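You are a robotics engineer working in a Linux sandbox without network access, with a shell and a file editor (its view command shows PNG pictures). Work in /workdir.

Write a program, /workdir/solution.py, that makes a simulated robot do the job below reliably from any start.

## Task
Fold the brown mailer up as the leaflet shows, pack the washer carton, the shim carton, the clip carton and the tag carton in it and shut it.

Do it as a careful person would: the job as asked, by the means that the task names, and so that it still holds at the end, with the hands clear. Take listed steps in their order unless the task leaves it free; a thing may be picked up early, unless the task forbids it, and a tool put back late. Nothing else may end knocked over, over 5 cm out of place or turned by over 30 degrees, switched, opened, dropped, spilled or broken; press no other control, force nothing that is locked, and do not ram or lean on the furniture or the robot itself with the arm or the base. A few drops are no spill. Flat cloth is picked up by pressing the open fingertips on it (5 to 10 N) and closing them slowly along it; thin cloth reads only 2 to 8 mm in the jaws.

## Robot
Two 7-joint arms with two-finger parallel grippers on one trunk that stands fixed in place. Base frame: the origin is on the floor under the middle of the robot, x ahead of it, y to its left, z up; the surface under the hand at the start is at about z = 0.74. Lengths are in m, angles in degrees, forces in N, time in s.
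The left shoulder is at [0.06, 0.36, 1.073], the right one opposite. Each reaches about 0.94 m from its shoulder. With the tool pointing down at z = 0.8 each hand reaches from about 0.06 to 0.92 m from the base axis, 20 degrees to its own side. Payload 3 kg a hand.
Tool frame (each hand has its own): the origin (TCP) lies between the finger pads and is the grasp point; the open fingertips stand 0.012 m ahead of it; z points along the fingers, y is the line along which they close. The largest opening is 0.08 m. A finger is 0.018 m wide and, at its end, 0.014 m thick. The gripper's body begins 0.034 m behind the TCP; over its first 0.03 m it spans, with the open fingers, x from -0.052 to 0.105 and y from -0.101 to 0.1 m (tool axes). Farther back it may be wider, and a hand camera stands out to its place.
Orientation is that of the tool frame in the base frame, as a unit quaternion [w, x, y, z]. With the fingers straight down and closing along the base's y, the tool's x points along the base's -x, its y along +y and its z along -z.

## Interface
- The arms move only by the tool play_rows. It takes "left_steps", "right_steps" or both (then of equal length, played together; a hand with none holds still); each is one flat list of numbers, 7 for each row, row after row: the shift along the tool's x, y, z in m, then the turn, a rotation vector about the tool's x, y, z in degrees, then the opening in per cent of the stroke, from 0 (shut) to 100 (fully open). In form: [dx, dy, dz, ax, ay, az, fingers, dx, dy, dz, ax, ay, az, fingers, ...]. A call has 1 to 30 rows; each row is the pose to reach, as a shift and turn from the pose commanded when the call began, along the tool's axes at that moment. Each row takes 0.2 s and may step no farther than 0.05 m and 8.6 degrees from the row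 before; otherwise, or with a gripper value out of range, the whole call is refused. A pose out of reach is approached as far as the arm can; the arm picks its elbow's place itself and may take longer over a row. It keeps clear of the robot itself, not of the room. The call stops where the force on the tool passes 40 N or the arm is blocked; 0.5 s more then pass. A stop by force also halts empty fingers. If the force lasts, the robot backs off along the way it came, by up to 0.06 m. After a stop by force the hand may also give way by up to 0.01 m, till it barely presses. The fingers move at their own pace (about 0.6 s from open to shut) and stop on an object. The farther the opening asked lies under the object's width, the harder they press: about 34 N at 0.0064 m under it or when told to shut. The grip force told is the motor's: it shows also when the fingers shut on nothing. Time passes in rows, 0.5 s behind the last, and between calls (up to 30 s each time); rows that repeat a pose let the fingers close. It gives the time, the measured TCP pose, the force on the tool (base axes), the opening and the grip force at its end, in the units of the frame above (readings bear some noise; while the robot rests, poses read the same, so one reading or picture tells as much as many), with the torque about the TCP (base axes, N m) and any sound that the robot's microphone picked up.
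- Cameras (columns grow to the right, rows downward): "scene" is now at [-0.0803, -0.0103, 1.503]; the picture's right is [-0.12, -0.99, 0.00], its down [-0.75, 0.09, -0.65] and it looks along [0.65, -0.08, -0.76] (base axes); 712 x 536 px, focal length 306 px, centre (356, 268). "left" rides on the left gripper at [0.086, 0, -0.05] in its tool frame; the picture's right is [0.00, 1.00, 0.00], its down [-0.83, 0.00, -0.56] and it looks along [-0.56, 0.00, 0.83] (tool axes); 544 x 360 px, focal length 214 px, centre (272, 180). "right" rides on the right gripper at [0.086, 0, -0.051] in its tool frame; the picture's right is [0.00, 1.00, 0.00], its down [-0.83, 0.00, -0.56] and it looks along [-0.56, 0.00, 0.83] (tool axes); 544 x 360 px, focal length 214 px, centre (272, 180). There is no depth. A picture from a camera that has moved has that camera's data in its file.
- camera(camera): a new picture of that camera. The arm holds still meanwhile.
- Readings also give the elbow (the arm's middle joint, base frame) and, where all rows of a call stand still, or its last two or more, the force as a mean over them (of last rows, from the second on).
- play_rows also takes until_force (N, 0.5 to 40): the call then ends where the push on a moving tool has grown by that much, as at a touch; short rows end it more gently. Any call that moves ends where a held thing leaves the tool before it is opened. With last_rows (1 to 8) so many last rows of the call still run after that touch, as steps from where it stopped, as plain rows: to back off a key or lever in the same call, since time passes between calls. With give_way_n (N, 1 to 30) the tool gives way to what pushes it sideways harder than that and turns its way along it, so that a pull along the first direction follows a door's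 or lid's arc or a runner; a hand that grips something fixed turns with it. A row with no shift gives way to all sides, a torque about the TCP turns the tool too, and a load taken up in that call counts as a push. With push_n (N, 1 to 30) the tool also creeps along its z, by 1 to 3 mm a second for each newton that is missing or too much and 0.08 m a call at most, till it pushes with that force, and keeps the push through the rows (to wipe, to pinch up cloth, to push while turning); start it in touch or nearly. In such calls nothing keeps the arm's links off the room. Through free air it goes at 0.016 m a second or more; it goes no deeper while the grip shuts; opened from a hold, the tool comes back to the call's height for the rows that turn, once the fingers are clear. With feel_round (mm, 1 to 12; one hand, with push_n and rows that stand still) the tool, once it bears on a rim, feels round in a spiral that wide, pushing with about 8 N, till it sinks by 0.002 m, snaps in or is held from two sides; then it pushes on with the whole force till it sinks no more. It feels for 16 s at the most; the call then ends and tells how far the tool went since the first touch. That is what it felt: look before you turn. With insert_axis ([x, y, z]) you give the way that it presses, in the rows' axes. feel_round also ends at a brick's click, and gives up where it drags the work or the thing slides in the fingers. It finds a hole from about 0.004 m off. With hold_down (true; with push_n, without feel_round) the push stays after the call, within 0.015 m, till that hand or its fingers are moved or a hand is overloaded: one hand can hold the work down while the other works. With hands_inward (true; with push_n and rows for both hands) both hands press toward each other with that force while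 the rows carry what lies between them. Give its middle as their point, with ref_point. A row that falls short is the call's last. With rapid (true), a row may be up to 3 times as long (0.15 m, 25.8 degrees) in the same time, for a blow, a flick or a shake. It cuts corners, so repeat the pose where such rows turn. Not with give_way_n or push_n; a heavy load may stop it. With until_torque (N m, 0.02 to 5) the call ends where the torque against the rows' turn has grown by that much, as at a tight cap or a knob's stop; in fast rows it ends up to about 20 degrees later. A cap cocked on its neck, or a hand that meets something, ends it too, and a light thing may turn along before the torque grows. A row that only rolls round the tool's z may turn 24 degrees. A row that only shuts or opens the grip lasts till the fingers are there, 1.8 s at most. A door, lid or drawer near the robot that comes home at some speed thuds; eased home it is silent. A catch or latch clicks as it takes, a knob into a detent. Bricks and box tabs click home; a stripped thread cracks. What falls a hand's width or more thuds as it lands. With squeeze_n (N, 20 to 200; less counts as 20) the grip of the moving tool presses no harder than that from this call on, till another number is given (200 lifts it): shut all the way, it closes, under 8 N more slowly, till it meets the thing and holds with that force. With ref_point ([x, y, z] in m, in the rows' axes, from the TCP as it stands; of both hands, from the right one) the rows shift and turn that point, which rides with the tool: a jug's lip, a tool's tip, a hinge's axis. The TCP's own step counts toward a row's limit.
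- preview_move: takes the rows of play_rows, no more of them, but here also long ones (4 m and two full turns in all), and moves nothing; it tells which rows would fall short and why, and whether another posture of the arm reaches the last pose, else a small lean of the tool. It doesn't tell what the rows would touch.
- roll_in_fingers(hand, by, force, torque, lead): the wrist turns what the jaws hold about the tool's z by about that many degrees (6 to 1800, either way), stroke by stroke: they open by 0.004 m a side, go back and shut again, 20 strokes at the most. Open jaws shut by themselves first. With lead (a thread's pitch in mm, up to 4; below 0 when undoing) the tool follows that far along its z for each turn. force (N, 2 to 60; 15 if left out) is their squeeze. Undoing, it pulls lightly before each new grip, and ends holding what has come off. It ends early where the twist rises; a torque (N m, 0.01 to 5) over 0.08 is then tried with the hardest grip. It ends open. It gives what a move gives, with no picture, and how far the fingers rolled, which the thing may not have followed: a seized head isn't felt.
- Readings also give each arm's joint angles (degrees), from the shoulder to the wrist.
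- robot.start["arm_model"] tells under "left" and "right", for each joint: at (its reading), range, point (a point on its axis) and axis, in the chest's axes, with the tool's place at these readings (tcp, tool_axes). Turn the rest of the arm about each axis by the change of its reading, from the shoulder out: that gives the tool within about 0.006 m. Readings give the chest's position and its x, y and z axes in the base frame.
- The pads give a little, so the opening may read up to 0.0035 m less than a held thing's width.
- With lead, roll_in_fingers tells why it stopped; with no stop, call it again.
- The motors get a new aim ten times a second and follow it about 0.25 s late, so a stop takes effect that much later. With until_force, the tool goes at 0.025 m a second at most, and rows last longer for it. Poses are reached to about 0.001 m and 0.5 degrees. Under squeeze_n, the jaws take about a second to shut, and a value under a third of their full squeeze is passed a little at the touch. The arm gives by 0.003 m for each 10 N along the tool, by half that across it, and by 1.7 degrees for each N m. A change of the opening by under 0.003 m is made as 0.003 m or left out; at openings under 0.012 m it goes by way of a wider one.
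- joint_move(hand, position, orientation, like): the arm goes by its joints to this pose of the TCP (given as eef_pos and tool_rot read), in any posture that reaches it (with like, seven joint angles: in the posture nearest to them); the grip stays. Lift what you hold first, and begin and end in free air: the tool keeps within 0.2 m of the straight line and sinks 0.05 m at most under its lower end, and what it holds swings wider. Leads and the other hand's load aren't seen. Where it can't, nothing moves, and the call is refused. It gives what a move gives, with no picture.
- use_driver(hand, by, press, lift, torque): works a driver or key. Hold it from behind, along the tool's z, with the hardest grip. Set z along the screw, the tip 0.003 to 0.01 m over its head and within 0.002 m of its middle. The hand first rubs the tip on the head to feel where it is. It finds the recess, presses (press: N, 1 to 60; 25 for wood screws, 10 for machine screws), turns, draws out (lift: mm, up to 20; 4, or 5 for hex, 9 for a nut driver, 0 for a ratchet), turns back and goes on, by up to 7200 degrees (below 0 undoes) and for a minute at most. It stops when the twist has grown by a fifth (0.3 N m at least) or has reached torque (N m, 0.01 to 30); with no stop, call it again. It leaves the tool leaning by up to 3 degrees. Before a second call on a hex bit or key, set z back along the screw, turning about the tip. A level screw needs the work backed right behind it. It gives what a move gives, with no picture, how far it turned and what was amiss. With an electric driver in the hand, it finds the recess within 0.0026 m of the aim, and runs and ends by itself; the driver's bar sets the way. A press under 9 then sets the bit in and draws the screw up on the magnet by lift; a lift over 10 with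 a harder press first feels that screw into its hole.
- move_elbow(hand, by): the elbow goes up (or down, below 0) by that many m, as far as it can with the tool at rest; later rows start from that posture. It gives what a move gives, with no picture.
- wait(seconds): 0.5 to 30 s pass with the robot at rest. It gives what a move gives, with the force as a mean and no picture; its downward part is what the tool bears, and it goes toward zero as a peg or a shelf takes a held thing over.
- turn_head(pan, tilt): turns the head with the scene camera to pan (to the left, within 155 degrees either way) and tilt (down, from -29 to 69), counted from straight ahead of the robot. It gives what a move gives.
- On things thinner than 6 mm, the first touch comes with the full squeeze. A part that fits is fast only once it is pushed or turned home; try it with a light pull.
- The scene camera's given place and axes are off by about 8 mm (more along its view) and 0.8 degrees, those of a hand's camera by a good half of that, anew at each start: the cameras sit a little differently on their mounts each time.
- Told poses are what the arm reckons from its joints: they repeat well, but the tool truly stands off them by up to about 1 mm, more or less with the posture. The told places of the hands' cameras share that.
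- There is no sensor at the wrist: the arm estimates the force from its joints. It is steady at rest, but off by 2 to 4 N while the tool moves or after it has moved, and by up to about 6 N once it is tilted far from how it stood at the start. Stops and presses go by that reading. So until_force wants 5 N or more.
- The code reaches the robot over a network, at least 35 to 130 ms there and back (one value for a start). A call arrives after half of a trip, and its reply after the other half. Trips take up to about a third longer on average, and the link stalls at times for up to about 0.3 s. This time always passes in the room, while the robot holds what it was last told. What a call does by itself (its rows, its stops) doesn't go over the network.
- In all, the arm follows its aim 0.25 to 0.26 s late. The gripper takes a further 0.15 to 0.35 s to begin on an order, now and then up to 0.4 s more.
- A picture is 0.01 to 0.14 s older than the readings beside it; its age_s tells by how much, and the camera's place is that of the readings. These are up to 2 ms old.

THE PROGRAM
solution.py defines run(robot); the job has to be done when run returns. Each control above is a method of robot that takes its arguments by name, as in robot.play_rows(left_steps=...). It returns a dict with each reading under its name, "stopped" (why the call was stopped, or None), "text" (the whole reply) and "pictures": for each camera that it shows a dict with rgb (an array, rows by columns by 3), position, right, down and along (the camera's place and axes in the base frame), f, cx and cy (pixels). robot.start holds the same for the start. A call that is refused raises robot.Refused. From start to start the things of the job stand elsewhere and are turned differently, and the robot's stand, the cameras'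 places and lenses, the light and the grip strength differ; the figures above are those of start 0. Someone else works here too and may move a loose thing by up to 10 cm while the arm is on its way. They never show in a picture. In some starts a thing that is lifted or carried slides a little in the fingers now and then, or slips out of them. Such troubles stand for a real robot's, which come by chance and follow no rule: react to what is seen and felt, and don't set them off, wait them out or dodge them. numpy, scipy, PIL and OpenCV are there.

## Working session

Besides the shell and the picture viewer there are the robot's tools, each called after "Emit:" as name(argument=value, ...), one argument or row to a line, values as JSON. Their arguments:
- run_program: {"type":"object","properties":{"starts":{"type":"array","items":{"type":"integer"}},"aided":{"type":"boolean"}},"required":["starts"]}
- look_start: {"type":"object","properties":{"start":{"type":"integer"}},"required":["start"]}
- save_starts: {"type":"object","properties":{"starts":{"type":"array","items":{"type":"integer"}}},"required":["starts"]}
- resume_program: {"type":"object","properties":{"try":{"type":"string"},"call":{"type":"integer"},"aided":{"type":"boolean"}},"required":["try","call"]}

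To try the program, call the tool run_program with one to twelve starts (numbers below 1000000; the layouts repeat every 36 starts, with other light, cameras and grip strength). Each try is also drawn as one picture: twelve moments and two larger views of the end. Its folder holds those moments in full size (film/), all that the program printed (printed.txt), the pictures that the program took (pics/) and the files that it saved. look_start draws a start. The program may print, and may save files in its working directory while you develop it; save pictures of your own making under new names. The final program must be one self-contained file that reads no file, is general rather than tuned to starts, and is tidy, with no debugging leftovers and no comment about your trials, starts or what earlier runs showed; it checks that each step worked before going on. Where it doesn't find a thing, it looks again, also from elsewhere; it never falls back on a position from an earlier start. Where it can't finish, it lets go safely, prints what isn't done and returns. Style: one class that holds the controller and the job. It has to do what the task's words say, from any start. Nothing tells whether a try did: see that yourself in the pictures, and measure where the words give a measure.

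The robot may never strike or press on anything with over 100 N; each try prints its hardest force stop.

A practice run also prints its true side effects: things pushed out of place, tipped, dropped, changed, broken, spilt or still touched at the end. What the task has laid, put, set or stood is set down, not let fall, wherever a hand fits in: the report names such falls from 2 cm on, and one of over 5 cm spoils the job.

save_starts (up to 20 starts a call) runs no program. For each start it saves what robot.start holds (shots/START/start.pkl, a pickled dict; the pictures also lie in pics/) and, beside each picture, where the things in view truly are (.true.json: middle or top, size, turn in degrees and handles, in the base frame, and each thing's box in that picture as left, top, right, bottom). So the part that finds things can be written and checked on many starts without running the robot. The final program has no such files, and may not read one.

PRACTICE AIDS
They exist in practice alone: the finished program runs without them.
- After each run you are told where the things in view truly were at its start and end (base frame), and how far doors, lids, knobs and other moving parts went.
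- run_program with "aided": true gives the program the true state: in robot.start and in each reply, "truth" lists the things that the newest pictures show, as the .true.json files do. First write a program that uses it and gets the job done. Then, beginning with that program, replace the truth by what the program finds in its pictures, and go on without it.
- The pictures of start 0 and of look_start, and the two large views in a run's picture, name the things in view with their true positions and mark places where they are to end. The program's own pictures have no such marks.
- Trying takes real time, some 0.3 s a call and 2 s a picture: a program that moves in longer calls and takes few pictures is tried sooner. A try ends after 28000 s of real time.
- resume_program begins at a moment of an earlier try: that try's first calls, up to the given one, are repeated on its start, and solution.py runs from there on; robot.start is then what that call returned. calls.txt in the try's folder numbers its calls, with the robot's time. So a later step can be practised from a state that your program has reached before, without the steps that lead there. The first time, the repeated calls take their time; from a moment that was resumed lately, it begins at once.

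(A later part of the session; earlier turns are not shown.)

Emit:
run_program(
  starts=[239,240,241,242,243,244,245,246,247,248,249,250],
  aided=false,
)

```text
start 239: the program ran to its end; ended at 912 s after 472 calls; force stops 0; side effects: none; picture: runs/118_start239/film.png
truly, at the start (base frame, m): brown mailer middle [0.6, 0.075, 0.741], turned -39.0 degrees; washer carton middle [0.533, 0.381, 0.749], turned -160.0 degrees; brown mailer inside top [0.603, 0.079, 0.743], turned -39.0 degrees; shim carton middle [0.784, 0.385, 0.749], turned -104.0 degrees; clip carton middle [0.507, -0.142, 0.749], turned -82.0 degrees; tag carton middle [0.605, -0.186, 0.749], turned 12.0 degrees; brown mailer right front ear middle [0.639, -0.07, 0.741], turned to -0.0 degrees (shut 90.0, open 0.0); brown mailer front wall middle [0.544, 0.005, 0.741], turned to 0.0 degrees (shut 90.0, open 0.0); knurled nut middle [0.588, -0.315, 0.749], turned -90.0 degrees; brown mailer right outer wall middle [0.702, -0.006, 0.741], turned to -0.0 degrees (shut 90.0, open 0.0); brown mailer right wall top middle [0.729, -0.027, 0.741], turned to 0.0 degrees (shut 90.0, open 0.0); brown mailer right inner wall middle [0.756, -0.049, 0.741], turned to 0.0 degrees (shut 90.0, open 0.0); clamp strap middle [0.663, -0.35, 0.746], turned -90.0 degrees; heel block middle [0.748, -0.32, 0.75], turned -90.0 degrees; thick washer middle [0.588, -0.385, 0.744], turned -90.0 degrees; brown mailer left inner wall middle [0.445, 0.2, 0.741], turned to -0.0 degrees (shut 90.0, open 0.0)
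truly, at the end (base frame, m): brown mailer left wall top middle [0.542, 0.187, 0.805], turned to 87.1 degrees (shut 90.0, open 0.0); thick washer middle [0.588, -0.385, 0.744], turned -90.0 degrees; knurled nut middle [0.588, -0.315, 0.749], turned -90.0 degrees; die holder middle [0.543, -0.56, 0.749], turned -90.0 degrees; brown mailer left outer wall middle [0.542, 0.191, 0.773], turned to 89.6 degrees (shut 90.0, open 0.0); brown mailer left inner wall middle [0.542, 0.183, 0.774], turned to 92.3 degrees (shut 90.0, open 0.0); brown mailer left lid wing middle [0.544, 0.175, 0.78], turned to 100.4 degrees (shut 90.0, open 0.0); clamp strap middle [0.663, -0.35, 0.746], turned -90.0 degrees; brown mailer lid middle [0.546, 0.092, 0.803], turned to 91.3 degrees (shut 90.0, open 0.0); brown mailer front wall middle [0.486, 0.09, 0.773], turned to 89.9 degrees (shut 90.0, open 0.0)
truly, parts that move: brown mailer right front ear turns from 90 (shut) to 0 (open) degrees: -0 at the start, -0 to 154.2 on the way, 89.5 at the end; brown mailer front wall turns from 90 (shut) to 0 (open) degrees: 0 at the start, 0 to 124.4 on the way, 89.9 at the end; brown mailer right outer wall turns from 90 (shut) to 0 (open) degrees: -0 at the start, -0 to 90.4 on the way, 89.6 at the end; brown mailer right wall top turns from 90 (shut) to 0 (open) degrees: 0 at the start, 0 to 99.4 on the way, 87.5 at the end; brown mailer right inner wall turns from 90 (shut) to 0 (open) degrees: 0 at the start, 0 to 119.4 on the way, 91.8 at the end; brown mailer left inner wall turns from 90 (shut) to 0 (open) degrees: -0 at the start, -0 to 119.5 on the way, 92.3 at the end; brown mailer right back ear turns from 90 (shut) to 0 (open) degrees: 0 at the start, -65.3 to 154.9 on the way, 89.5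 at the end; brown mailer left wall top turns from 90 (shut) to 0 (open) degrees: -0 at the start, -0 to 99.2 on the way, 87.1 at the end
The mailer is packed and shut.

start 240: the program ran to its end; ended at 911 s after 489 calls; force stops 0; side effects: none; picture: runs/118_start240/film.png
truly, at the start (base frame, m): brown mailer middle [0.584, 0.023, 0.741], turned -96.0 degrees; washer carton middle [0.776, 0.284, 0.749], turned -120.0 degrees; brown mailer inside top [0.588, 0.023, 0.743], turned -96.0 degrees; shim carton middle [0.516, 0.339, 0.749], turned -71.0 degrees; clip carton middle [0.459, -0.188, 0.749], turned 147.0 degrees; tag carton middle [0.723, -0.21, 0.749], turned 169.0 degrees; brown mailer right inner wall middle [0.564, -0.175, 0.741], turned to 0.0 degrees (shut 90.0, open 0.0); brown mailer right wall top middle [0.568, -0.141, 0.741], turned to 0.0 degrees (shut 90.0, open 0.0); brown mailer left inner wall middle [0.603, 0.222, 0.741], turned to 0.0 degrees (shut 90.0, open 0.0); brown mailer right outer wall middle [0.571, -0.106, 0.741], turned to -0.0 degrees (shut 90.0, open 0.0); brown mailer right front ear middle [0.483, -0.089, 0.741], turned to -0.0 degrees (shut 90.0, open 0.0); brown mailer left wall top middle [0.599, 0.187, 0.741], turned to 0.0 degrees (shut 90.0, open 0.0); brown mailer right back ear middle [0.661, -0.106, 0.741], turned to 0.0 degrees (shut 90.0, open 0.0); brown mailer left outer wall middle [0.596, 0.153, 0.741], turned to -0.0 degrees (shut 90.0, open 0.0); knurled nut middle [0.538, -0.365, 0.749], turned -90.0 degrees; brown mailer left front ear middle [0.506, 0.152, 0.741], turned to -0.0 degrees (shut 90.0, open 0.0)
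truly, at the end (base frame, m): knurled nut middle [0.538, -0.365, 0.749], turned -90.0 degrees; thick washer middle [0.538, -0.435, 0.744], turned -90.0 degrees; clamp strap middle [0.613, -0.4, 0.746], turned -90.0 degrees; die holder middle [0.493, -0.61, 0.749], turned -90.0 degrees; brown mailer left wall top middle [0.49, 0.121, 0.805], turned to 86.9 degrees (shut 90.0, open 0.0); brown mailer left outer wall middle [0.49, 0.124, 0.773], turned to 89.6 degrees (shut 90.0, open 0.0); brown mailer left inner wall middle [0.49, 0.117, 0.774], turned to 92.4 degrees (shut 90.0, open 0.0); brown mailer left lid wing middle [0.49, 0.109, 0.78], turned to 99.6 degrees (shut 90.0, open 0.0); brown mailer right wall top middle [0.485, -0.069, 0.805], turned to 87.9 degrees (shut 90.0, open 0.0); tee bolt middle [0.698, -0.435, 0.776], turned -90.0 degrees; heel block middle [0.698, -0.37, 0.75], turned -90.0 degrees; brown mailer right outer wall middle [0.485, -0.073, 0.773], turned to 89.6 degrees (shut 90.0, open 0.0); brown mailer right inner wall middle [0.485, -0.066, 0.774], turned to 91.4 degrees (shut 90.0, open 0.0); slotted bolster middle [0.639, -0.61, 0.76], turned -90.0 degrees; brown mailer right lid wing middle [0.486, -0.058, 0.78], turned to 98.7 degrees (shut 90.0, open 0.0)
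truly, parts that move: brown mailer right inner wall turns from 90 (shut) to 0 (open) degrees: 0 at the start, 0 to 111.3 on the way, 91.4 at the end; brown mailer right wall top turns from 90 (shut) to 0 (open) degrees: 0 at the start, 0 to 99.2 on the way, 87.9 at the end; brown mailer left inner wall turns from 90 (shut) to 0 (open) degrees: 0 at the start, 0 to 110.9 on the way, 92.4 at the end; brown mailer right outer wall turns from 90 (shut) to 0 (open) degrees: -0 at the start, -0 to 90.4 on the way, 89.6 at the end; brown mailer right front ear turns from 90 (shut) to 0 (open) degrees: -0 at the start, -0 to 155.3 on the way, 89.5 at the end; brown mailer left wall top turns from 90 (shut) to 0 (open) degrees: 0 at the start, 0 to 99.3 on the way, 86.9 at the end; brown mailer right back ear turns from 90 (shut) to 0 (open) degrees: 0 at the start, -66 to 155.7 on the way, 89.5 at the end; brown mailer left outer wall turns from 90 (shut) to 0 (open) degrees: -0 at the start, -0.7 to 90.4 on the way, 89.6 at the end
The mailer is packed and shut.

start 241: the program ran to its end; ended at 871 s after 468 calls; force stops 0; side effects: none; picture: runs/118_start241/film.png
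truly, at the start (base frame, m): brown mailer middle [0.572, -0.023, 0.741], turned -81.0 degrees; washer carton middle [0.752, 0.216, 0.749], turned 18.0 degrees; brown mailer inside top [0.576, -0.022, 0.743], turned -81.0 degrees; shim carton middle [0.579, 0.316, 0.749], turned 144.0 degrees; clip carton middle [0.708, -0.303, 0.749], turned -82.0 degrees; tag carton middle [0.514, -0.381, 0.749], turned -162.0 degrees; brown mailer right front ear middle [0.503, -0.156, 0.741], turned to -0.0 degrees (shut 90.0, open 0.0); brown mailer right inner wall middle [0.603, -0.219, 0.741], turned to 0.0 degrees (shut 90.0, open 0.0); brown mailer right wall top middle [0.598, -0.186, 0.741], turned to 0.0 degrees (shut 90.0, open 0.0); knurled nut middle [0.588, -0.415, 0.749], turned -90.0 degrees; brown mailer right outer wall middle [0.593, -0.151, 0.741], turned to -0.0 degrees (shut 90.0, open 0.0); brown mailer left back ear middle [0.642, 0.111, 0.741], turned to 0.0 degrees (shut 90.0, open 0.0); thick washer middle [0.588, -0.485, 0.744], turned -90.0 degrees; brown mailer left inner wall middle [0.542, 0.174, 0.741], turned to 0.0 degrees (shut 90.0, open 0.0); brown mailer left lid wing middle [0.733, 0.114, 0.741], turned to 0.0 degrees (shut 90.0, open 0.0); brown mailer left wall top middle [0.547, 0.14, 0.741], turned to 0.0 degrees (shut 90.0, open 0.0)
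truly, at the end (base frame, m): knurled nut middle [0.588, -0.415, 0.749], turned -90.0 degrees; thick washer middle [0.588, -0.485, 0.744], turned -90.0 degrees; clamp strap middle [0.663, -0.45, 0.746], turned -90.0 degrees; brown mailer left wall top middle [0.55, 0.1, 0.805], turned to 87.1 degrees (shut 90.0, open 0.0); brown mailer right wall top middle [0.543, -0.091, 0.805], turned to 87.3 degrees (shut 90.0, open 0.0); die holder middle [0.543, -0.66, 0.749], turned -90.0 degrees; brown mailer left outer wall middle [0.55, 0.103, 0.773], turned to 89.6 degrees (shut 90.0, open 0.0); brown mailer left inner wall middle [0.55, 0.096, 0.774], turned to 92.3 degrees (shut 90.0, open 0.0); brown mailer right outer wall middle [0.543, -0.094, 0.773], turned to 89.6 degrees (shut 90.0, open 0.0); brown mailer left lid wing middle [0.551, 0.087, 0.78], turned to 99.8 degrees (shut 90.0, open 0.0); brown mailer right inner wall middle [0.543, -0.087, 0.774], turned to 92.0 degrees (shut 90.0, open 0.0)
truly, parts that move: brown mailer right front ear turns from 90 (shut) to 0 (open) degrees: -0 at the start, -0 to 152.5 on the way, 89.5 at the end; brown mailer right inner wall turns from 90 (shut) to 0 (open) degrees: 0 at the start, 0 to 113.6 on the way, 92 at the end; brown mailer right wall top turns from 90 (shut) to 0 (open) degrees: 0 at the start, 0 to 98.2 on the way, 87.3 at the end; brown mailer right outer wall turns from 90 (shut) to 0 (open) degrees: -0 at the start, -0.5 to 90.4 on the way, 89.6 at the end; brown mailer left back ear turns from 90 (shut) to 0 (open) degrees: 0 at the start, -38.8 to 153.5 on the way, 89.5 at the end; brown mailer left inner wall turns from 90 (shut) to 0 (open) degrees: 0 at the start, 0 to 113.4 on the way, 92.3 at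 the end; brown mailer left lid wing turns from 90 (shut) to 0 (open) degrees: 0 at the start, 0 to 168.8 on the way, 99.8 at the end; brown mailer left wall top turns from 90 (shut) to 0 (open) degrees: 0 at the start, 0 to 99.4 on the way, 87.1 at the end
The mailer is packed and shut.

start 242: the program ran to its end; ended at 881 s after 471 calls; force stops 0; side effects: none; picture: runs/118_start242/film.png
truly, at the start (base frame, m): brown mailer middle [0.504, 0.07, 0.741], turned -55.0 degrees; washer carton middle [0.517, 0.354, 0.749], turned 26.0 degrees; brown mailer inside top [0.507, 0.072, 0.743], turned -55.0 degrees; shim carton middle [0.65, 0.313, 0.749], turned -147.0 degrees; clip carton middle [0.745, -0.228, 0.749], turned -52.0 degrees; tag carton middle [0.476, -0.269, 0.749], turned -178.0 degrees; brown mailer left lid wing middle [0.589, 0.263, 0.741], turned to 0.0 degrees (shut 90.0, open 0.0); brown mailer left back ear middle [0.508, 0.22, 0.741], turned to 0.0 degrees (shut 90.0, open 0.0); brown mailer left inner wall middle [0.39, 0.233, 0.741], turned to 0.0 degrees (shut 90.0, open 0.0); brown mailer left wall top middle [0.41, 0.205, 0.741], turned to 0.0 degrees (shut 90.0, open 0.0); brown mailer lid middle [0.651, 0.172, 0.741], turned to -0.0 degrees (shut 90.0, open 0.0); brown mailer left outer wall middle [0.43, 0.177, 0.741], turned to -0.0 degrees (shut 90.0, open 0.0); brown mailer right inner wall middle [0.617, -0.094, 0.741], turned to 0.0 degrees (shut 90.0, open 0.0); brown mailer tuck flap middle [0.721, 0.22, 0.741], turned to -0.0 degrees (shut 90.0, open 0.0); brown mailer right wall top middle [0.597, -0.066, 0.741], turned to 0.0 degrees (shut 90.0, open 0.0); brown mailer right front ear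 middle [0.499, -0.081, 0.741], turned to -0.0 degrees (shut 90.0, open 0.0)
truly, at the end (base frame, m): knurled nut middle [0.488, -0.365, 0.749], turned -90.0 degrees; thick washer middle [0.488, -0.435, 0.744], turned -90.0 degrees; clamp strap middle [0.563, -0.4, 0.746], turned -90.0 degrees; brown mailer left wall top middle [0.449, 0.136, 0.805], turned to 87.5 degrees (shut 90.0, open 0.0); die holder middle [0.443, -0.61, 0.749], turned -90.0 degrees; brown mailer left outer wall middle [0.449, 0.14, 0.773], turned to 89.6 degrees (shut 90.0, open 0.0); brown mailer left inner wall middle [0.449, 0.133, 0.774], turned to 91.9 degrees (shut 90.0, open 0.0); brown mailer left lid wing middle [0.45, 0.124, 0.78], turned to 99.9 degrees (shut 90.0, open 0.0); tee bolt middle [0.648, -0.435, 0.776], turned -90.0 degrees; heel block middle [0.648, -0.37, 0.75], turned -90.0 degrees; slotted bolster middle [0.589, -0.61, 0.76], turned -90.0 degrees; brown mailer right wall top middle [0.445, -0.054, 0.805], turned to 87.6 degrees (shut 90.0, open 0.0); brown mailer lid middle [0.448, 0.041, 0.803], turned to 91.3 degrees (shut 90.0, open 0.0); brown mailer right outer wall middle [0.445, -0.057, 0.773], turned to 89.6 degrees (shut 90.0, open 0.0)
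truly, parts that move: brown mailer left lid wing turns from 90 (shut) to 0 (open) degrees: 0 at the start, 0 to 169.9 on the way, 99.9 at the end; brown mailer left back ear turns from 90 (shut) to 0 (open) degrees: 0 at the start, -36.4 to 152.1 on the way, 89.5 at the end; brown mailer left inner wall turns from 90 (shut) to 0 (open) degrees: 0 at the start, 0 to 119.1 on the way, 91.9 at the end; brown mailer left wall top turns from 90 (shut) to 0 (open) degrees: 0 at the start, 0 to 99.4 on the way, 87.5 at the end; brown mailer lid turns from 90 (shut) to 0 (open) degrees: -0 at the start, -73.1 to 91.3 on the way, 91.3 at the end; brown mailer left outer wall turns from 90 (shut) to 0 (open) degrees: -0 at the start, -0 to 90.4 on the way, 89.6 at the end; brown mailer right inner wall turns from 90 (shut) to 0 (open) degrees: 0 at the start, 0 to 118.1 on the way, 91.7 at the end; brown mailer tuck flap turns from 90 (shut) to 0 (open) degrees: -0 at the start, -3 to 112.7 on the way, 88.3 at the end
The mailer is packed and shut.

start 243: the program ran to its end; ended at 931 s after 506 calls; force stops 0; side effects: none; picture: runs/118_start243/film.png
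truly, at the start (base frame, m): brown mailer middle [0.479, 0.005, 0.741], turned -97.0 degrees; washer carton middle [0.428, 0.274, 0.749], turned 67.0 degrees; brown mailer inside top [0.483, 0.005, 0.743], turned -97.0 degrees; shim carton middle [0.64, 0.198, 0.749], turned 5.0 degrees; clip carton middle [0.438, -0.313, 0.749], turned -136.0 degrees; tag carton middle [0.613, -0.329, 0.749], turned 90.0 degrees; brown mailer left inner wall middle [0.505, 0.203, 0.741], turned to 0.0 degrees (shut 90.0, open 0.0); brown mailer left wall top middle [0.5, 0.169, 0.741], turned to 0.0 degrees (shut 90.0, open 0.0); brown mailer left outer wall middle [0.496, 0.134, 0.741], turned to -0.0 degrees (shut 90.0, open 0.0); brown mailer left front ear middle [0.406, 0.137, 0.741], turned to -0.0 degrees (shut 90.0, open 0.0); brown mailer left back ear middle [0.583, 0.114, 0.741], turned to 0.0 degrees (shut 90.0, open 0.0); brown mailer right back ear middle [0.552, -0.126, 0.741], turned to 0.0 degrees (shut 90.0, open 0.0); brown mailer right lid wing middle [0.644, -0.127, 0.741], turned to 0.0 degrees (shut 90.0, open 0.0); brown mailer right inner wall middle [0.454, -0.192, 0.741], turned to 0.0 degrees (shut 90.0, open 0.0); brown mailer right wall top middle [0.458, -0.158, 0.741], turned to 0.0 degrees (shut 90.0, open 0.0); brown mailer right outer wall middle [0.462, -0.124, 0.741], turned to -0.0 degrees (shut 90.0, open 0.0)
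truly, at the end (base frame, m): knurled nut middle [0.488, -0.415, 0.749], turned -90.0 degrees; thick washer middle [0.488, -0.485, 0.744], turned -90.0 degrees; clamp strap middle [0.563, -0.45, 0.746], turned -90.0 degrees; brown mailer left wall top middle [0.442, 0.095, 0.805], turned to 87.5 degrees (shut 90.0, open 0.0); brown mailer right wall top middle [0.452, -0.095, 0.805], turned to 87.9 degrees (shut 90.0, open 0.0); tee bolt middle [0.648, -0.485, 0.776], turned -90.0 degrees; heel block middle [0.648, -0.42, 0.75], turned -90.0 degrees; die holder middle [0.443, -0.66, 0.749], turned -90.0 degrees; brown mailer left outer wall middle [0.442, 0.098, 0.773], turned to 89.6 degrees (shut 90.0, open 0.0); brown mailer right outer wall middle [0.452, -0.098, 0.773], turned to 89.6 degrees (shut 90.0, open 0.0); brown mailer left inner wall middle [0.442, 0.091, 0.774], turned to 91.8 degrees (shut 90.0, open 0.0); brown mailer right inner wall middle [0.452, -0.091, 0.774], turned to 91.5 degrees (shut 90.0, open 0.0); brown mailer left lid wing middle [0.444, 0.083, 0.78], turned to 100.0 degrees (shut 90.0, open 0.0); brown mailer right lid wing middle [0.452, -0.083, 0.78], turned to 99.6 degrees (shut 90.0, open 0.0); slotted bolster middle [0.589, -0.66, 0.76], turned -90.0 degrees
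truly, parts that move: brown mailer left inner wall turns from 90 (shut) to 0 (open) degrees: 0 at the start, 0 to 119.3 on the way, 91.8 at the end; brown mailer left wall top turns from 90 (shut) to 0 (open) degrees: 0 at the start, 0 to 99.2 on the way, 87.5 at the end; brown mailer left outer wall turns from 90 (shut) to 0 (open) degrees: -0 at the start, -0.7 to 90.4 on the way, 89.6 at the end; brown mailer left front ear turns from 90 (shut) to 0 (open) degrees: -0 at the start, -0 to 153.6 on the way, 89.5 at the end; brown mailer left back ear turns from 90 (shut) to 0 (open) degrees: 0 at the start, -38 to 154.6 on the way, 89.5 at the end; brown mailer right back ear turns from 90 (shut) to 0 (open) degrees: 0 at the start, -67.4 to 153.9 on the way, 89.5 at the end; brown mailer right lid wing turns from 90 (shut) to 0 (open) degrees: 0 at the start, -11.6 to 169.1 on the way, 99.6 at the end; brown mailer right inner wall turns from 90 (shut) to 0 (open) degrees: 0 at the start, 0 to 116.3 on the way, 91.5 at the end
The mailer is packed and shut.

start 244: the program ran to its end; ended at 928 s after 486 calls; force stops 0; side effects: none; picture: runs/118_start244/film.png
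truly, at the start (base frame, m): brown mailer middle [0.528, -0.017, 0.741], turned -87.0 degrees; washer carton middle [0.741, 0.211, 0.749], turned 147.0 degrees; brown mailer inside top [0.532, -0.017, 0.743], turned -87.0 degrees; shim carton middle [0.512, 0.3, 0.749], turned 126.0 degrees; clip carton middle [0.502, -0.303, 0.749], turned 147.0 degrees; tag carton middle [0.697, -0.222, 0.749], turned -175.0 degrees; brown mailer right inner wall middle [0.538, -0.216, 0.741], turned to 0.0 degrees (shut 90.0, open 0.0); brown mailer right wall top middle [0.536, -0.182, 0.741], turned to 0.0 degrees (shut 90.0, open 0.0); brown mailer right outer wall middle [0.535, -0.147, 0.741], turned to -0.0 degrees (shut 90.0, open 0.0); brown mailer right front ear middle [0.445, -0.143, 0.741], turned to -0.0 degrees (shut 90.0, open 0.0); brown mailer left inner wall middle [0.518, 0.182, 0.741], turned to 0.0 degrees (shut 90.0, open 0.0); brown mailer left wall top middle [0.52, 0.147, 0.741], turned to 0.0 degrees (shut 90.0, open 0.0); brown mailer right back ear middle [0.623, -0.134, 0.741], turned to 0.0 degrees (shut 90.0, open 0.0); knurled nut middle [0.538, -0.415, 0.749], turned -90.0 degrees; brown mailer left outer wall middle [0.521, 0.113, 0.741], turned to -0.0 degrees (shut 90.0, open 0.0); brown mailer left back ear middle [0.611, 0.108, 0.741], turned to 0.0 degrees (shut 90.0, open 0.0)
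truly, at the end (base frame, m): knurled nut middle [0.538, -0.415, 0.749], turned -90.0 degrees; thick washer middle [0.538, -0.485, 0.744], turned -90.0 degrees; clamp strap middle [0.613, -0.45, 0.746], turned -90.0 degrees; brown mailer left wall top middle [0.493, 0.121, 0.805], turned to 87.9 degrees (shut 90.0, open 0.0); brown mailer left outer wall middle [0.493, 0.124, 0.773], turned to 89.6 degrees (shut 90.0, open 0.0); brown mailer left inner wall middle [0.493, 0.117, 0.774], turned to 91.4 degrees (shut 90.0, open 0.0); die holder middle [0.493, -0.66, 0.749], turned -90.0 degrees; brown mailer left lid wing middle [0.494, 0.109, 0.779], turned to 100.0 degrees (shut 90.0, open 0.0); brown mailer right wall top middle [0.487, -0.069, 0.805], turned to 87.7 degrees (shut 90.0, open 0.0); tee bolt middle [0.698, -0.485, 0.776], turned -90.0 degrees; heel block middle [0.698, -0.42, 0.75], turned -90.0 degrees; brown mailer right outer wall middle [0.487, -0.073, 0.773], turned to 89.6 degrees (shut 90.0, open 0.0); brown mailer right inner wall middle [0.487, -0.065, 0.774], turned to 91.6 degrees (shut 90.0, open 0.0)
truly, parts that move: brown mailer right inner wall turns from 90 (shut) to 0 (open) degrees: 0 at the start, 0 to 112.1 on the way, 91.6 at the end; brown mailer right wall top turns from 90 (shut) to 0 (open) degrees: 0 at the start, 0 to 99.3 on the way, 87.7 at the end; brown mailer right outer wall turns from 90 (shut) to 0 (open) degrees: -0 at the start, -0 to 90.4 on the way, 89.6 at the end; brown mailer right front ear turns from 90 (shut) to 0 (open) degrees: -0 at the start, -0 to 154.9 on the way, 89.5 at the end; brown mailer left inner wall turns from 90 (shut) to 0 (open) degrees: 0 at the start, 0 to 115.5 on the way, 91.4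 at the end; brown mailer left wall top turns from 90 (shut) to 0 (open) degrees: 0 at the start, 0 to 99.2 on the way, 87.9 at the end; brown mailer right back ear turns from 90 (shut) to 0 (open) degrees: 0 at the start, -67.6 to 153.8 on the way, 89.5 at the end; brown mailer left outer wall turns from 90 (shut) to 0 (open) degrees: -0 at the start, -0 to 90.4 on the way, 89.6 at the end
The mailer is packed and shut.

start 245: the program ran to its end; ended at 884 s after 456 calls; force stops 0; side effects: none; picture: runs/118_start245/film.png
truly, at the start (base frame, m): brown mailer middle [0.493, -0.096, 0.741], turned -89.0 degrees; washer carton middle [0.396, 0.183, 0.749], turned -150.0 degrees; brown mailer inside top [0.497, -0.096, 0.743], turned -89.0 degrees; shim carton middle [0.454, 0.273, 0.749], turned -65.0 degrees; clip carton middle [0.659, -0.284, 0.749], turned -18.0 degrees; tag carton middle [0.672, -0.363, 0.749], turned 54.0 degrees; brown mailer right inner wall middle [0.498, -0.295, 0.741], turned to 0.0 degrees (shut 90.0, open 0.0); brown mailer right wall top middle [0.497, -0.261, 0.741], turned to 0.0 degrees (shut 90.0, open 0.0); brown mailer right outer wall middle [0.496, -0.226, 0.741], turned to -0.0 degrees (shut 90.0, open 0.0); brown mailer right front ear middle [0.407, -0.219, 0.741], turned to -0.0 degrees (shut 90.0, open 0.0); brown mailer left lid wing middle [0.671, 0.018, 0.741], turned to 0.0 degrees (shut 90.0, open 0.0); brown mailer right back ear middle [0.585, -0.215, 0.741], turned to 0.0 degrees (shut 90.0, open 0.0); knurled nut middle [0.488, -0.465, 0.749], turned -90.0 degrees; brown mailer left back ear middle [0.58, 0.027, 0.741], turned to 0.0 degrees (shut 90.0, open 0.0); brown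 mailer left inner wall middle [0.489, 0.103, 0.741], turned to 0.0 degrees (shut 90.0, open 0.0); brown mailer left wall top middle [0.49, 0.069, 0.741], turned to 0.0 degrees (shut 90.0, open 0.0)
truly, at the end (base frame, m): knurled nut middle [0.488, -0.465, 0.749], turned -90.0 degrees; thick washer middle [0.488, -0.535, 0.744], turned -90.0 degrees; brown mailer right wall top middle [0.451, -0.144, 0.805], turned to 89.8 degrees (shut 90.0, open 0.0); clamp strap middle [0.563, -0.5, 0.746], turned -90.0 degrees; brown mailer right outer wall middle [0.451, -0.147, 0.773], turned to 89.6 degrees (shut 90.0, open 0.0); brown mailer right inner wall middle [0.451, -0.14, 0.774], turned to 89.6 degrees (shut 90.0, open 0.0); brown mailer right lid wing middle [0.452, -0.132, 0.779], turned to 99.4 degrees (shut 90.0, open 0.0); heel block middle [0.648, -0.47, 0.75], turned -90.0 degrees; tee bolt middle [0.648, -0.535, 0.776], turned -90.0 degrees; brown mailer left wall top middle [0.449, 0.047, 0.805], turned to 87.5 degrees (shut 90.0, open 0.0); brown mailer lid middle [0.451, -0.048, 0.802], turned to 91.5 degrees (shut 90.0, open 0.0); die holder middle [0.443, -0.71, 0.749], turned -90.0 degrees; brown mailer front wall middle [0.391, -0.049, 0.773], turned to 89.8 degrees (shut 90.0, open 0.0)
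truly, parts that move: brown mailer right inner wall turns from 90 (shut) to 0 (open) degrees: 0 at the start, 0 to 119.1 on the way, 89.6 at the end; brown mailer right wall top turns from 90 (shut) to 0 (open) degrees: 0 at the start, 0 to 99.1 on the way, 89.8 at the end; brown mailer right outer wall turns from 90 (shut) to 0 (open) degrees: -0 at the start, -0 to 90.4 on the way, 89.6 at the end; brown mailer right front ear turns from 90 (shut) to 0 (open) degrees: -0 at the start, -0 to 154.7 on the way, 89.5 at the end; brown mailer left lid wing turns from 90 (shut) to 0 (open) degrees: 0 at the start, 0 to 169.5 on the way, 100.3 at the end; brown mailer right back ear turns from 90 (shut) to 0 (open) degrees: 0 at the start, -66.5 to 154.2 on the way, 89.5 at the end; brown mailer left back ear turns from 90 (shut) to 0 (open) degrees: 0 at the start, -37.2 to 152.2 on the way, 89.5 at the end; brown mailer left inner wall turns from 90 (shut) to 0 (open) degrees: 0 at the start, 0 to 119.8 on the way, 91.8 at the end
The mailer is packed and shut.

start 246: the program ran to its end; ended at 916 s after 504 calls; force stops 1, the hardest at 40 N; side effects: none; picture: runs/118_start246/film.png
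truly, at the start (base frame, m): brown mailer middle [0.569, 0.063, 0.741], turned -67.0 degrees; washer carton middle [0.489, 0.339, 0.749], turned 161.0 degrees; brown mailer inside top [0.572, 0.064, 0.743], turned -67.0 degrees; shim carton middle [0.75, 0.295, 0.749], turned -109.0 degrees; clip carton middle [0.516, -0.238, 0.749], turned -165.0 degrees; tag carton middle [0.77, -0.266, 0.749], turned -141.0 degrees; brown mailer left wall top middle [0.505, 0.215, 0.741], turned to 0.0 degrees (shut 90.0, open 0.0); brown mailer left outer wall middle [0.519, 0.183, 0.741], turned to -0.0 degrees (shut 90.0, open 0.0); brown mailer left inner wall middle [0.492, 0.247, 0.741], turned to 0.0 degrees (shut 90.0, open 0.0); brown mailer left front ear middle [0.44, 0.141, 0.741], turned to -0.0 degrees (shut 90.0, open 0.0); knurled nut middle [0.588, -0.365, 0.749], turned -90.0 degrees; brown mailer left back ear middle [0.605, 0.209, 0.741], turned to 0.0 degrees (shut 90.0, open 0.0); brown mailer right inner wall middle [0.645, -0.121, 0.741], turned to 0.0 degrees (shut 90.0, open 0.0); brown mailer right front ear middle [0.533, -0.083, 0.741], turned to -0.0 degrees (shut 90.0, open 0.0); brown mailer right wall top middle [0.632, -0.089, 0.741], turned to 0.0 degrees (shut 90.0, open 0.0); clamp strap middle [0.663, -0.4, 0.746], turned -90.0 degrees
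truly, at the end (base frame, m): knurled nut middle [0.588, -0.365, 0.749], turned -90.0 degrees; thick washer middle [0.588, -0.435, 0.744], turned -90.0 degrees; die holder middle [0.543, -0.61, 0.749], turned -90.0 degrees; brown mailer left wall top middle [0.548, 0.128, 0.805], turned to 88.0 degrees (shut 90.0, open 0.0); clamp strap middle [0.663, -0.4, 0.746], turned -90.0 degrees; brown mailer left outer wall middle [0.548, 0.132, 0.773], turned to 89.6 degrees (shut 90.0, open 0.0); brown mailer left inner wall middle [0.547, 0.124, 0.774], turned to 91.4 degrees (shut 90.0, open 0.0); brown mailer left lid wing middle [0.548, 0.116, 0.78], turned to 99.9 degrees (shut 90.0, open 0.0); brown mailer right wall top middle [0.542, -0.062, 0.805], turned to 86.9 degrees (shut 90.0, open 0.0)
truly, parts that move: brown mailer left wall top turns from 90 (shut) to 0 (open) degrees: 0 at the start, 0 to 99.2 on the way, 88 at the end; brown mailer left outer wall turns from 90 (shut) to 0 (open) degrees: -0 at the start, -0.4 to 90.4 on the way, 89.6 at the end; brown mailer left inner wall turns from 90 (shut) to 0 (open) degrees: 0 at the start, 0 to 119.3 on the way, 91.4 at the end; brown mailer left front ear turns from 90 (shut) to 0 (open) degrees: -0 at the start, -0 to 155 on the way, 89.5 at the end; brown mailer left back ear turns from 90 (shut) to 0 (open) degrees: 0 at the start, -41 to 154.2 on the way, 89.5 at the end; brown mailer right inner wall turns from 90 (shut) to 0 (open) degrees: 0 at the start, 0 to 115.5 on the way, 92.4 at the end; brown mailer right front ear turns from 90 (shut) to 0 (open) degrees: -0 at the start, -0 to 150.7 on the way, 89.5 at the end; brown mailer right wall top turns from 90 (shut) to 0 (open) degrees: 0 at the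 start, -0.1 to 99 on the way, 86.9 at the end
Setback: stopped in row 4 (left hand): the force on the tool passed its limit at 40 N (the readings are from after the stop); the commanded pose is now the measured one
The mailer is packed and shut.

start 247: the program ran to its end; ended at 873 s after 475 calls; force stops 0; side effects: none; picture: runs/118_start247/film.png
truly, at the start (base frame, m): brown mailer middle [0.507, -0.013, 0.741], turned -67.0 degrees; washer carton middle [0.59, 0.32, 0.749], turned 15.0 degrees; brown mailer inside top [0.511, -0.012, 0.743], turned -67.0 degrees; shim carton middle [0.677, 0.304, 0.749], turned -126.0 degrees; clip carton middle [0.755, -0.124, 0.749], turned -135.0 degrees; tag carton middle [0.67, -0.287, 0.749], turned -14.0 degrees; brown mailer right inner wall middle [0.585, -0.197, 0.741], turned to 0.0 degrees (shut 90.0, open 0.0); brown mailer right wall top middle [0.572, -0.165, 0.741], turned to 0.0 degrees (shut 90.0, open 0.0); brown mailer right back ear middle [0.637, -0.09, 0.741], turned to 0.0 degrees (shut 90.0, open 0.0); brown mailer right outer wall middle [0.558, -0.133, 0.741], turned to -0.0 degrees (shut 90.0, open 0.0); heel block middle [0.648, -0.37, 0.75], turned -90.0 degrees; brown mailer right lid wing middle [0.716, -0.045, 0.741], turned to 0.0 degrees (shut 90.0, open 0.0); brown mailer left lid wing middle [0.63, 0.159, 0.741], turned to 0.0 degrees (shut 90.0, open 0.0); brown mailer right front ear middle [0.473, -0.16, 0.741], turned to -0.0 degrees (shut 90.0, open 0.0); tee bolt middle [0.648, -0.435, 0.776], turned -90.0 degrees; brown mailer left back ear middle [0.542, 0.133, 0.741], turned to 0.0 degrees (shut 90.0, open 0.0)
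truly, at the end (base frame, m): knurled nut middle [0.488, -0.365, 0.749], turned -90.0 degrees; thick washer middle [0.488, -0.435, 0.744], turned -90.0 degrees; clamp strap middle [0.563, -0.4, 0.746], turned -90.0 degrees; brown mailer left wall top middle [0.441, 0.131, 0.805], turned to 88.0 degrees (shut 90.0, open 0.0); die holder middle [0.443, -0.61, 0.749], turned -90.0 degrees; brown mailer left outer wall middle [0.441, 0.134, 0.773], turned to 89.6 degrees (shut 90.0, open 0.0); brown mailer left inner wall middle [0.441, 0.127, 0.774], turned to 91.4 degrees (shut 90.0, open 0.0); tee bolt middle [0.648, -0.435, 0.776], turned -90.0 degrees; brown mailer left lid wing middle [0.442, 0.119, 0.78], turned to 98.8 degrees (shut 90.0, open 0.0); heel block middle [0.648, -0.37, 0.75], turned -90.0 degrees; slotted bolster middle [0.589, -0.61, 0.76], turned -90.0 degrees; brown mailer right wall top middle [0.448, -0.059, 0.805], turned to 87.9 degrees (shut 90.0, open 0.0); brown mailer right outer wall middle [0.448, -0.063, 0.773], turned to 89.6 degrees (shut 90.0, open 0.0); brown mailer lid middle [0.445, 0.036, 0.803], turned to 91.2 degrees (shut 90.0, open 0.0); brown mailer right inner wall middle [0.448, -0.055, 0.774], turned to 91.4 degrees (shut 90.0, open 0.0); brown mailer right lid wing middle [0.448, -0.048, 0.779], turned to 97.8 degrees (shut 90.0, open 0.0)
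truly, parts that move: brown mailer right inner wall turns from 90 (shut) to 0 (open) degrees: 0 at the start, 0 to 110.2 on the way, 91.4 at the end; brown mailer right wall top turns from 90 (shut) to 0 (open) degrees: 0 at the start, 0 to 99.1 on the way, 87.9 at the end; brown mailer right back ear turns from 90 (shut) to 0 (open) degrees: 0 at the start, -64.5 to 157.4 on the way, 89.5 at the end; brown mailer right outer wall turns from 90 (shut) to 0 (open) degrees: -0 at the start, -0 to 90.4 on the way, 89.6 at the end; brown mailer right lid wing turns from 90 (shut) to 0 (open) degrees: 0 at the start, -11.5 to 172 on the way, 97.8 at the end; brown mailer left lid wing turns from 90 (shut) to 0 (open) degrees: 0 at the start, 0 to 167.3 on the way, 98.8 at the end; brown mailer right front ear turns from 90 (shut) to 0 (open) degrees: -0 at the start, -0 to 155.9 on the way, 89.5 at the end; brown mailer left back ear turns from 90 (shut) to 0 (open) degrees: 0 at the start, -35.9 to 154.9 on the way, 89.5 at the end
The mailer is packed and shut.

start 248: the program ran to its end; ended at 918 s after 493 calls; force stops 0; side effects: none; picture: runs/118_start248/film.png
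truly, at the start (base frame, m): brown mailer middle [0.552, -0.06, 0.741], turned -122.0 degrees; washer carton middle [0.678, 0.295, 0.749], turned 62.0 degrees; brown mailer inside top [0.556, -0.062, 0.743], turned -122.0 degrees; shim carton middle [0.707, 0.212, 0.749], turned 153.0 degrees; clip carton middle [0.52, -0.32, 0.749], turned -119.0 degrees; tag carton middle [0.72, -0.34, 0.749], turned 77.0 degrees; brown mailer right inner wall middle [0.448, -0.23, 0.741], turned to 0.0 degrees (shut 90.0, open 0.0); brown mailer right wall top middle [0.466, -0.201, 0.741], turned to 0.0 degrees (shut 90.0, open 0.0); brown mailer right outer wall middle [0.484, -0.171, 0.741], turned to -0.0 degrees (shut 90.0, open 0.0); brown mailer right back ear middle [0.565, -0.21, 0.741], turned to 0.0 degrees (shut 90.0, open 0.0); brown mailer right front ear middle [0.413, -0.117, 0.741], turned to -0.0 degrees (shut 90.0, open 0.0); brown mailer right lid wing middle [0.648, -0.249, 0.741], turned to 0.0 degrees (shut 90.0, open 0.0); knurled nut middle [0.538, -0.415, 0.749], turned -90.0 degrees; brown mailer back wall middle [0.63, -0.108, 0.741], turned to -0.0 degrees (shut 90.0, open 0.0); brown mailer left front ear middle [0.54, 0.09, 0.741], turned to -0.0 degrees (shut 90.0, open 0.0); brown mailer front wall middle [0.475, -0.013, 0.741], turned to 0.0 degrees (shut 90.0, open 0.0)
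truly, at the end (base frame, m): knurled nut middle [0.538, -0.415, 0.749], turned -90.0 degrees; thick washer middle [0.538, -0.485, 0.744], turned -90.0 degrees; clamp strap middle [0.613, -0.45, 0.746], turned -90.0 degrees; brown mailer left wall top middle [0.495, 0.098, 0.805], turned to 87.7 degrees (shut 90.0, open 0.0); brown mailer right wall top middle [0.498, -0.092, 0.805], turned to 87.8 degrees (shut 90.0, open 0.0); die holder middle [0.493, -0.66, 0.749], turned -90.0 degrees; brown mailer left outer wall middle [0.495, 0.102, 0.773], turned to 89.6 degrees (shut 90.0, open 0.0); brown mailer left inner wall middle [0.495, 0.094, 0.774], turned to 91.7 degrees (shut 90.0, open 0.0); brown mailer right outer wall middle [0.498, -0.096, 0.773], turned to 89.6 degrees (shut 90.0, open 0.0); brown mailer left lid wing middle [0.496, 0.086, 0.78], turned to 99.3 degrees (shut 90.0, open 0.0); brown mailer right inner wall middle [0.498, -0.088, 0.774], turned to 91.5 degrees (shut 90.0, open 0.0); brown mailer right lid wing middle [0.499, -0.08, 0.78], turned to 98.7 degrees (shut 90.0, open 0.0); tee bolt middle [0.698, -0.485, 0.776], turned -90.0 degrees; heel block middle [0.698, -0.42, 0.75], turned -90.0 degrees
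truly, parts that move: brown mailer right inner wall turns from 90 (shut) to 0 (open) degrees: 0 at the start, 0 to 119.5 on the way, 91.5 at the end; brown mailer right wall top turns from 90 (shut) to 0 (open) degrees: 0 at the start, 0 to 99.1 on the way, 87.8 at the end; brown mailer right outer wall turns from 90 (shut) to 0 (open) degrees: -0 at the start, -0 to 90.4 on the way, 89.6 at the end; brown mailer right back ear turns from 90 (shut) to 0 (open) degrees: 0 at the start, -69.6 to 157.9 on the way, 89.5 at the end; brown mailer right front ear turns from 90 (shut) to 0 (open) degrees: -0 at the start, -0 to 153.9 on the way, 89.5 at the end; brown mailer right lid wing turns from 90 (shut) to 0 (open) degrees: 0 at the start, -11 to 168.4 on the way, 98.7 at the end; brown mailer back wall turns from 90 (shut) to 0 (open) degrees: -0 at the start, -1.2 to 105.3 on the way, 90.6 at the end; brown mailer left front ear turns from 90 (shut) to 0 (open) degrees: -0 at the start, -0 to 152.9 on the way, 89.5 at the end
The mailer is packed and shut.

start 249: the program ran to its end; ended at 983 s after 510 calls; force stops 0; side effects: none; picture: runs/118_start249/film.png
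truly, at the start (base frame, m): brown mailer middle [0.562, -0.006, 0.741], turned -94.0 degrees; washer carton middle [0.673, 0.164, 0.749], turned -44.0 degrees; brown mailer inside top [0.566, -0.006, 0.743], turned -94.0 degrees; shim carton middle [0.801, 0.184, 0.749], turned 9.0 degrees; clip carton middle [0.484, -0.295, 0.749], turned 105.0 degrees; tag carton middle [0.739, -0.229, 0.749], turned 7.0 degrees; brown mailer right inner wall middle [0.548, -0.205, 0.741], turned to 0.0 degrees (shut 90.0, open 0.0); brown mailer right wall top middle [0.551, -0.17, 0.741], turned to 0.0 degrees (shut 90.0, open 0.0); brown mailer right outer wall middle [0.553, -0.136, 0.741], turned to -0.0 degrees (shut 90.0, open 0.0); brown mailer right back ear middle [0.643, -0.133, 0.741], turned to 0.0 degrees (shut 90.0, open 0.0); brown mailer right front ear middle [0.465, -0.121, 0.741], turned to -0.0 degrees (shut 90.0, open 0.0); brown mailer right lid wing middle [0.734, -0.128, 0.741], turned to 0.0 degrees (shut 90.0, open 0.0); brown mailer left wall top middle [0.573, 0.159, 0.741], turned to 0.0 degrees (shut 90.0, open 0.0); brown mailer left inner wall middle [0.576, 0.193, 0.741], turned to 0.0 degrees (shut 90.0, open 0.0); brown mailer left outer wall middle [0.571, 0.124, 0.741], turned to -0.0 degrees (shut 90.0, open 0.0); brown mailer left front ear middle [0.481, 0.121, 0.741], turned to -0.0 degrees (shut 90.0, open 0.0)
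truly, at the end (base frame, m): knurled nut middle [0.538, -0.465, 0.749], turned -90.0 degrees; thick washer middle [0.538, -0.535, 0.744], turned -90.0 degrees; brown mailer right wall top middle [0.498, -0.137, 0.805], turned to 87.2 degrees (shut 90.0, open 0.0); clamp strap middle [0.613, -0.5, 0.746], turned -90.0 degrees; brown mailer right outer wall middle [0.498, -0.14, 0.773], turned to 89.6 degrees (shut 90.0, open 0.0); brown mailer right inner wall middle [0.498, -0.133, 0.774], turned to 92.1 degrees (shut 90.0, open 0.0); brown mailer right lid wing middle [0.498, -0.125, 0.78], turned to 99.3 degrees (shut 90.0, open 0.0); brown mailer left wall top middle [0.494, 0.054, 0.805], turned to 87.1 degrees (shut 90.0, open 0.0); heel block middle [0.698, -0.47, 0.75], turned -90.0 degrees; die holder middle [0.493, -0.71, 0.749], turned -90.0 degrees; tee bolt middle [0.698, -0.535, 0.776], turned -90.0 degrees
truly, parts that move: brown mailer right inner wall turns from 90 (shut) to 0 (open) degrees: 0 at the start, 0 to 119.3 on the way, 92.1 at the end; brown mailer right wall top turns from 90 (shut) to 0 (open) degrees: 0 at the start, 0 to 99.1 on the way, 87.2 at the end; brown mailer right outer wall turns from 90 (shut) to 0 (open) degrees: -0 at the start, -0 to 90.4 on the way, 89.6 at the end; brown mailer right back ear turns from 90 (shut) to 0 (open) degrees: 0 at the start, -68.2 to 152.6 on the way, 89.5 at the end; brown mailer right front ear turns from 90 (shut) to 0 (open) degrees: -0 at the start, -0 to 155.9 on the way, 89.5 at the end; brown mailer right lid wing turns from 90 (shut) to 0 (open) degrees: 0 at the start, -8.7 to 167.8 on the way, 99.3 at the end; brown mailer left wall top turns from 90 (shut) to 0 (open) degrees: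 0 at the start, -0.1 to 99.3 on the way, 87.1 at the end; brown mailer left inner wall turns from 90 (shut) to 0 (open) degrees: 0 at the start, -0.1 to 119.6 on the way, 92.2 at the end
The mailer is packed and shut.

start 250: the program ran to its end; ended at 832 s after 442 calls; force stops 0; side effects: none; picture: runs/118_start250/film.png
truly, at the start (base frame, m): brown mailer middle [0.569, -0.068, 0.741], turned -81.0 degrees; washer carton middle [0.598, 0.258, 0.749], turned -57.0 degrees; brown mailer inside top [0.573, -0.067, 0.743], turned -81.0 degrees; shim carton middle [0.776, 0.22, 0.749], turned 72.0 degrees; clip carton middle [0.495, -0.376, 0.749], turned 31.0 degrees; tag carton middle [0.48, -0.287, 0.749], turned -176.0 degrees; brown mailer right inner wall middle [0.599, -0.265, 0.741], turned to 0.0 degrees (shut 90.0, open 0.0); brown mailer right wall top middle [0.594, -0.231, 0.741], turned to 0.0 degrees (shut 90.0, open 0.0); brown mailer right front ear middle [0.499, -0.201, 0.741], turned to -0.0 degrees (shut 90.0, open 0.0); brown mailer right outer wall middle [0.589, -0.197, 0.741], turned to -0.0 degrees (shut 90.0, open 0.0); knurled nut middle [0.588, -0.465, 0.749], turned -90.0 degrees; brown mailer left inner wall middle [0.539, 0.129, 0.741], turned to 0.0 degrees (shut 90.0, open 0.0); brown mailer right back ear middle [0.676, -0.174, 0.741], turned to 0.0 degrees (shut 90.0, open 0.0); brown mailer left wall top middle [0.544, 0.095, 0.741], turned to 0.0 degrees (shut 90.0, open 0.0); brown mailer left back ear middle [0.639, 0.065, 0.741], turned to 0.0 degrees (shut 90.0, open 0.0); clamp strap middle [0.663, -0.5, 0.746], turned -90.0 degrees
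truly, at the end (base frame, m): knurled nut middle [0.588, -0.465, 0.749], turned -90.0 degrees; brown mailer right wall top middle [0.536, -0.145, 0.805], turned to 87.5 degrees (shut 90.0, open 0.0); thick washer middle [0.588, -0.535, 0.744], turned -90.0 degrees; brown mailer right outer wall middle [0.536, -0.148, 0.773], turned to 89.6 degrees (shut 90.0, open 0.0); brown mailer right inner wall middle [0.536, -0.141, 0.774], turned to 91.8 degrees (shut 90.0, open 0.0); brown mailer right lid wing middle [0.537, -0.133, 0.78], turned to 99.7 degrees (shut 90.0, open 0.0); clamp strap middle [0.663, -0.5, 0.746], turned -90.0 degrees
truly, parts that move: brown mailer right inner wall turns from 90 (shut) to 0 (open) degrees: 0 at the start, 0 to 111.6 on the way, 91.8 at the end; brown mailer right wall top turns from 90 (shut) to 0 (open) degrees: 0 at the start, -0.1 to 99.3 on the way, 87.5 at the end; brown mailer right front ear turns from 90 (shut) to 0 (open) degrees: -0 at the start, -0 to 153 on the way, 89.5 at the end; brown mailer right outer wall turns from 90 (shut) to 0 (open) degrees: -0 at the start, -0 to 90.4 on the way, 89.6 at the end; brown mailer left inner wall turns from 90 (shut) to 0 (open) degrees: 0 at the start, 0 to 115 on the way, 94 at the end; brown mailer right back ear turns from 90 (shut) to 0 (open) degrees: 0 at the start, -70.4 to 152 on the way, 89.5 at the end; brown mailer left wall top turns from 90 (shut) to 0 (open) degrees: 0 at the start, 0 to 99.2 on the way, 85.4 at the end; brown mailer left back ear turns from 90 (shut) to 0 (open) degrees: 0 at the start, -39.1 to 153.3 on the way, 89.5 at the end
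The mailer is packed and shut.
```

```bash
cd /workdir && cmp solution.py final_117.py && echo same && cat chk.py && python3 chk.py 118 && ls -la m1.png
```

```text
same
import sys,glob
from PIL import Image, ImageDraw
run=sys.argv[1]
ds=sorted(glob.glob(f'runs/{run}_start*'))
W,H=250,170
out=Image.new('RGB',(W*6,H*((len(ds)*3+5)//6)))
k=0
for d in ds:
    fs=sorted(glob.glob(d+'/film/*.png'))
    for f in (fs[8],fs[9],fs[-1]):
        im=Image.open(f); w,h=im.size
        box=(int(w*.30),int(h*.33),int(w*.68),int(h*.66)) if f!=fs[-1] else (int(w*.15),int(h*.22),int(w*.80),int(h*.70))
        c=im.crop(box).resize((W,H),Image.LANCZOS)
        ImageDraw.Draw(c).text((2,2),d.split('start')[1]+' '+f.split('/')[-1],fill='yellow')
        out.paste(c,(W*(k%6),H*(k//6))); k+=1
out.save('m1.png')
-rw-r--r-- 1 agent agent 1879515 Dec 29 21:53 m1.png
```

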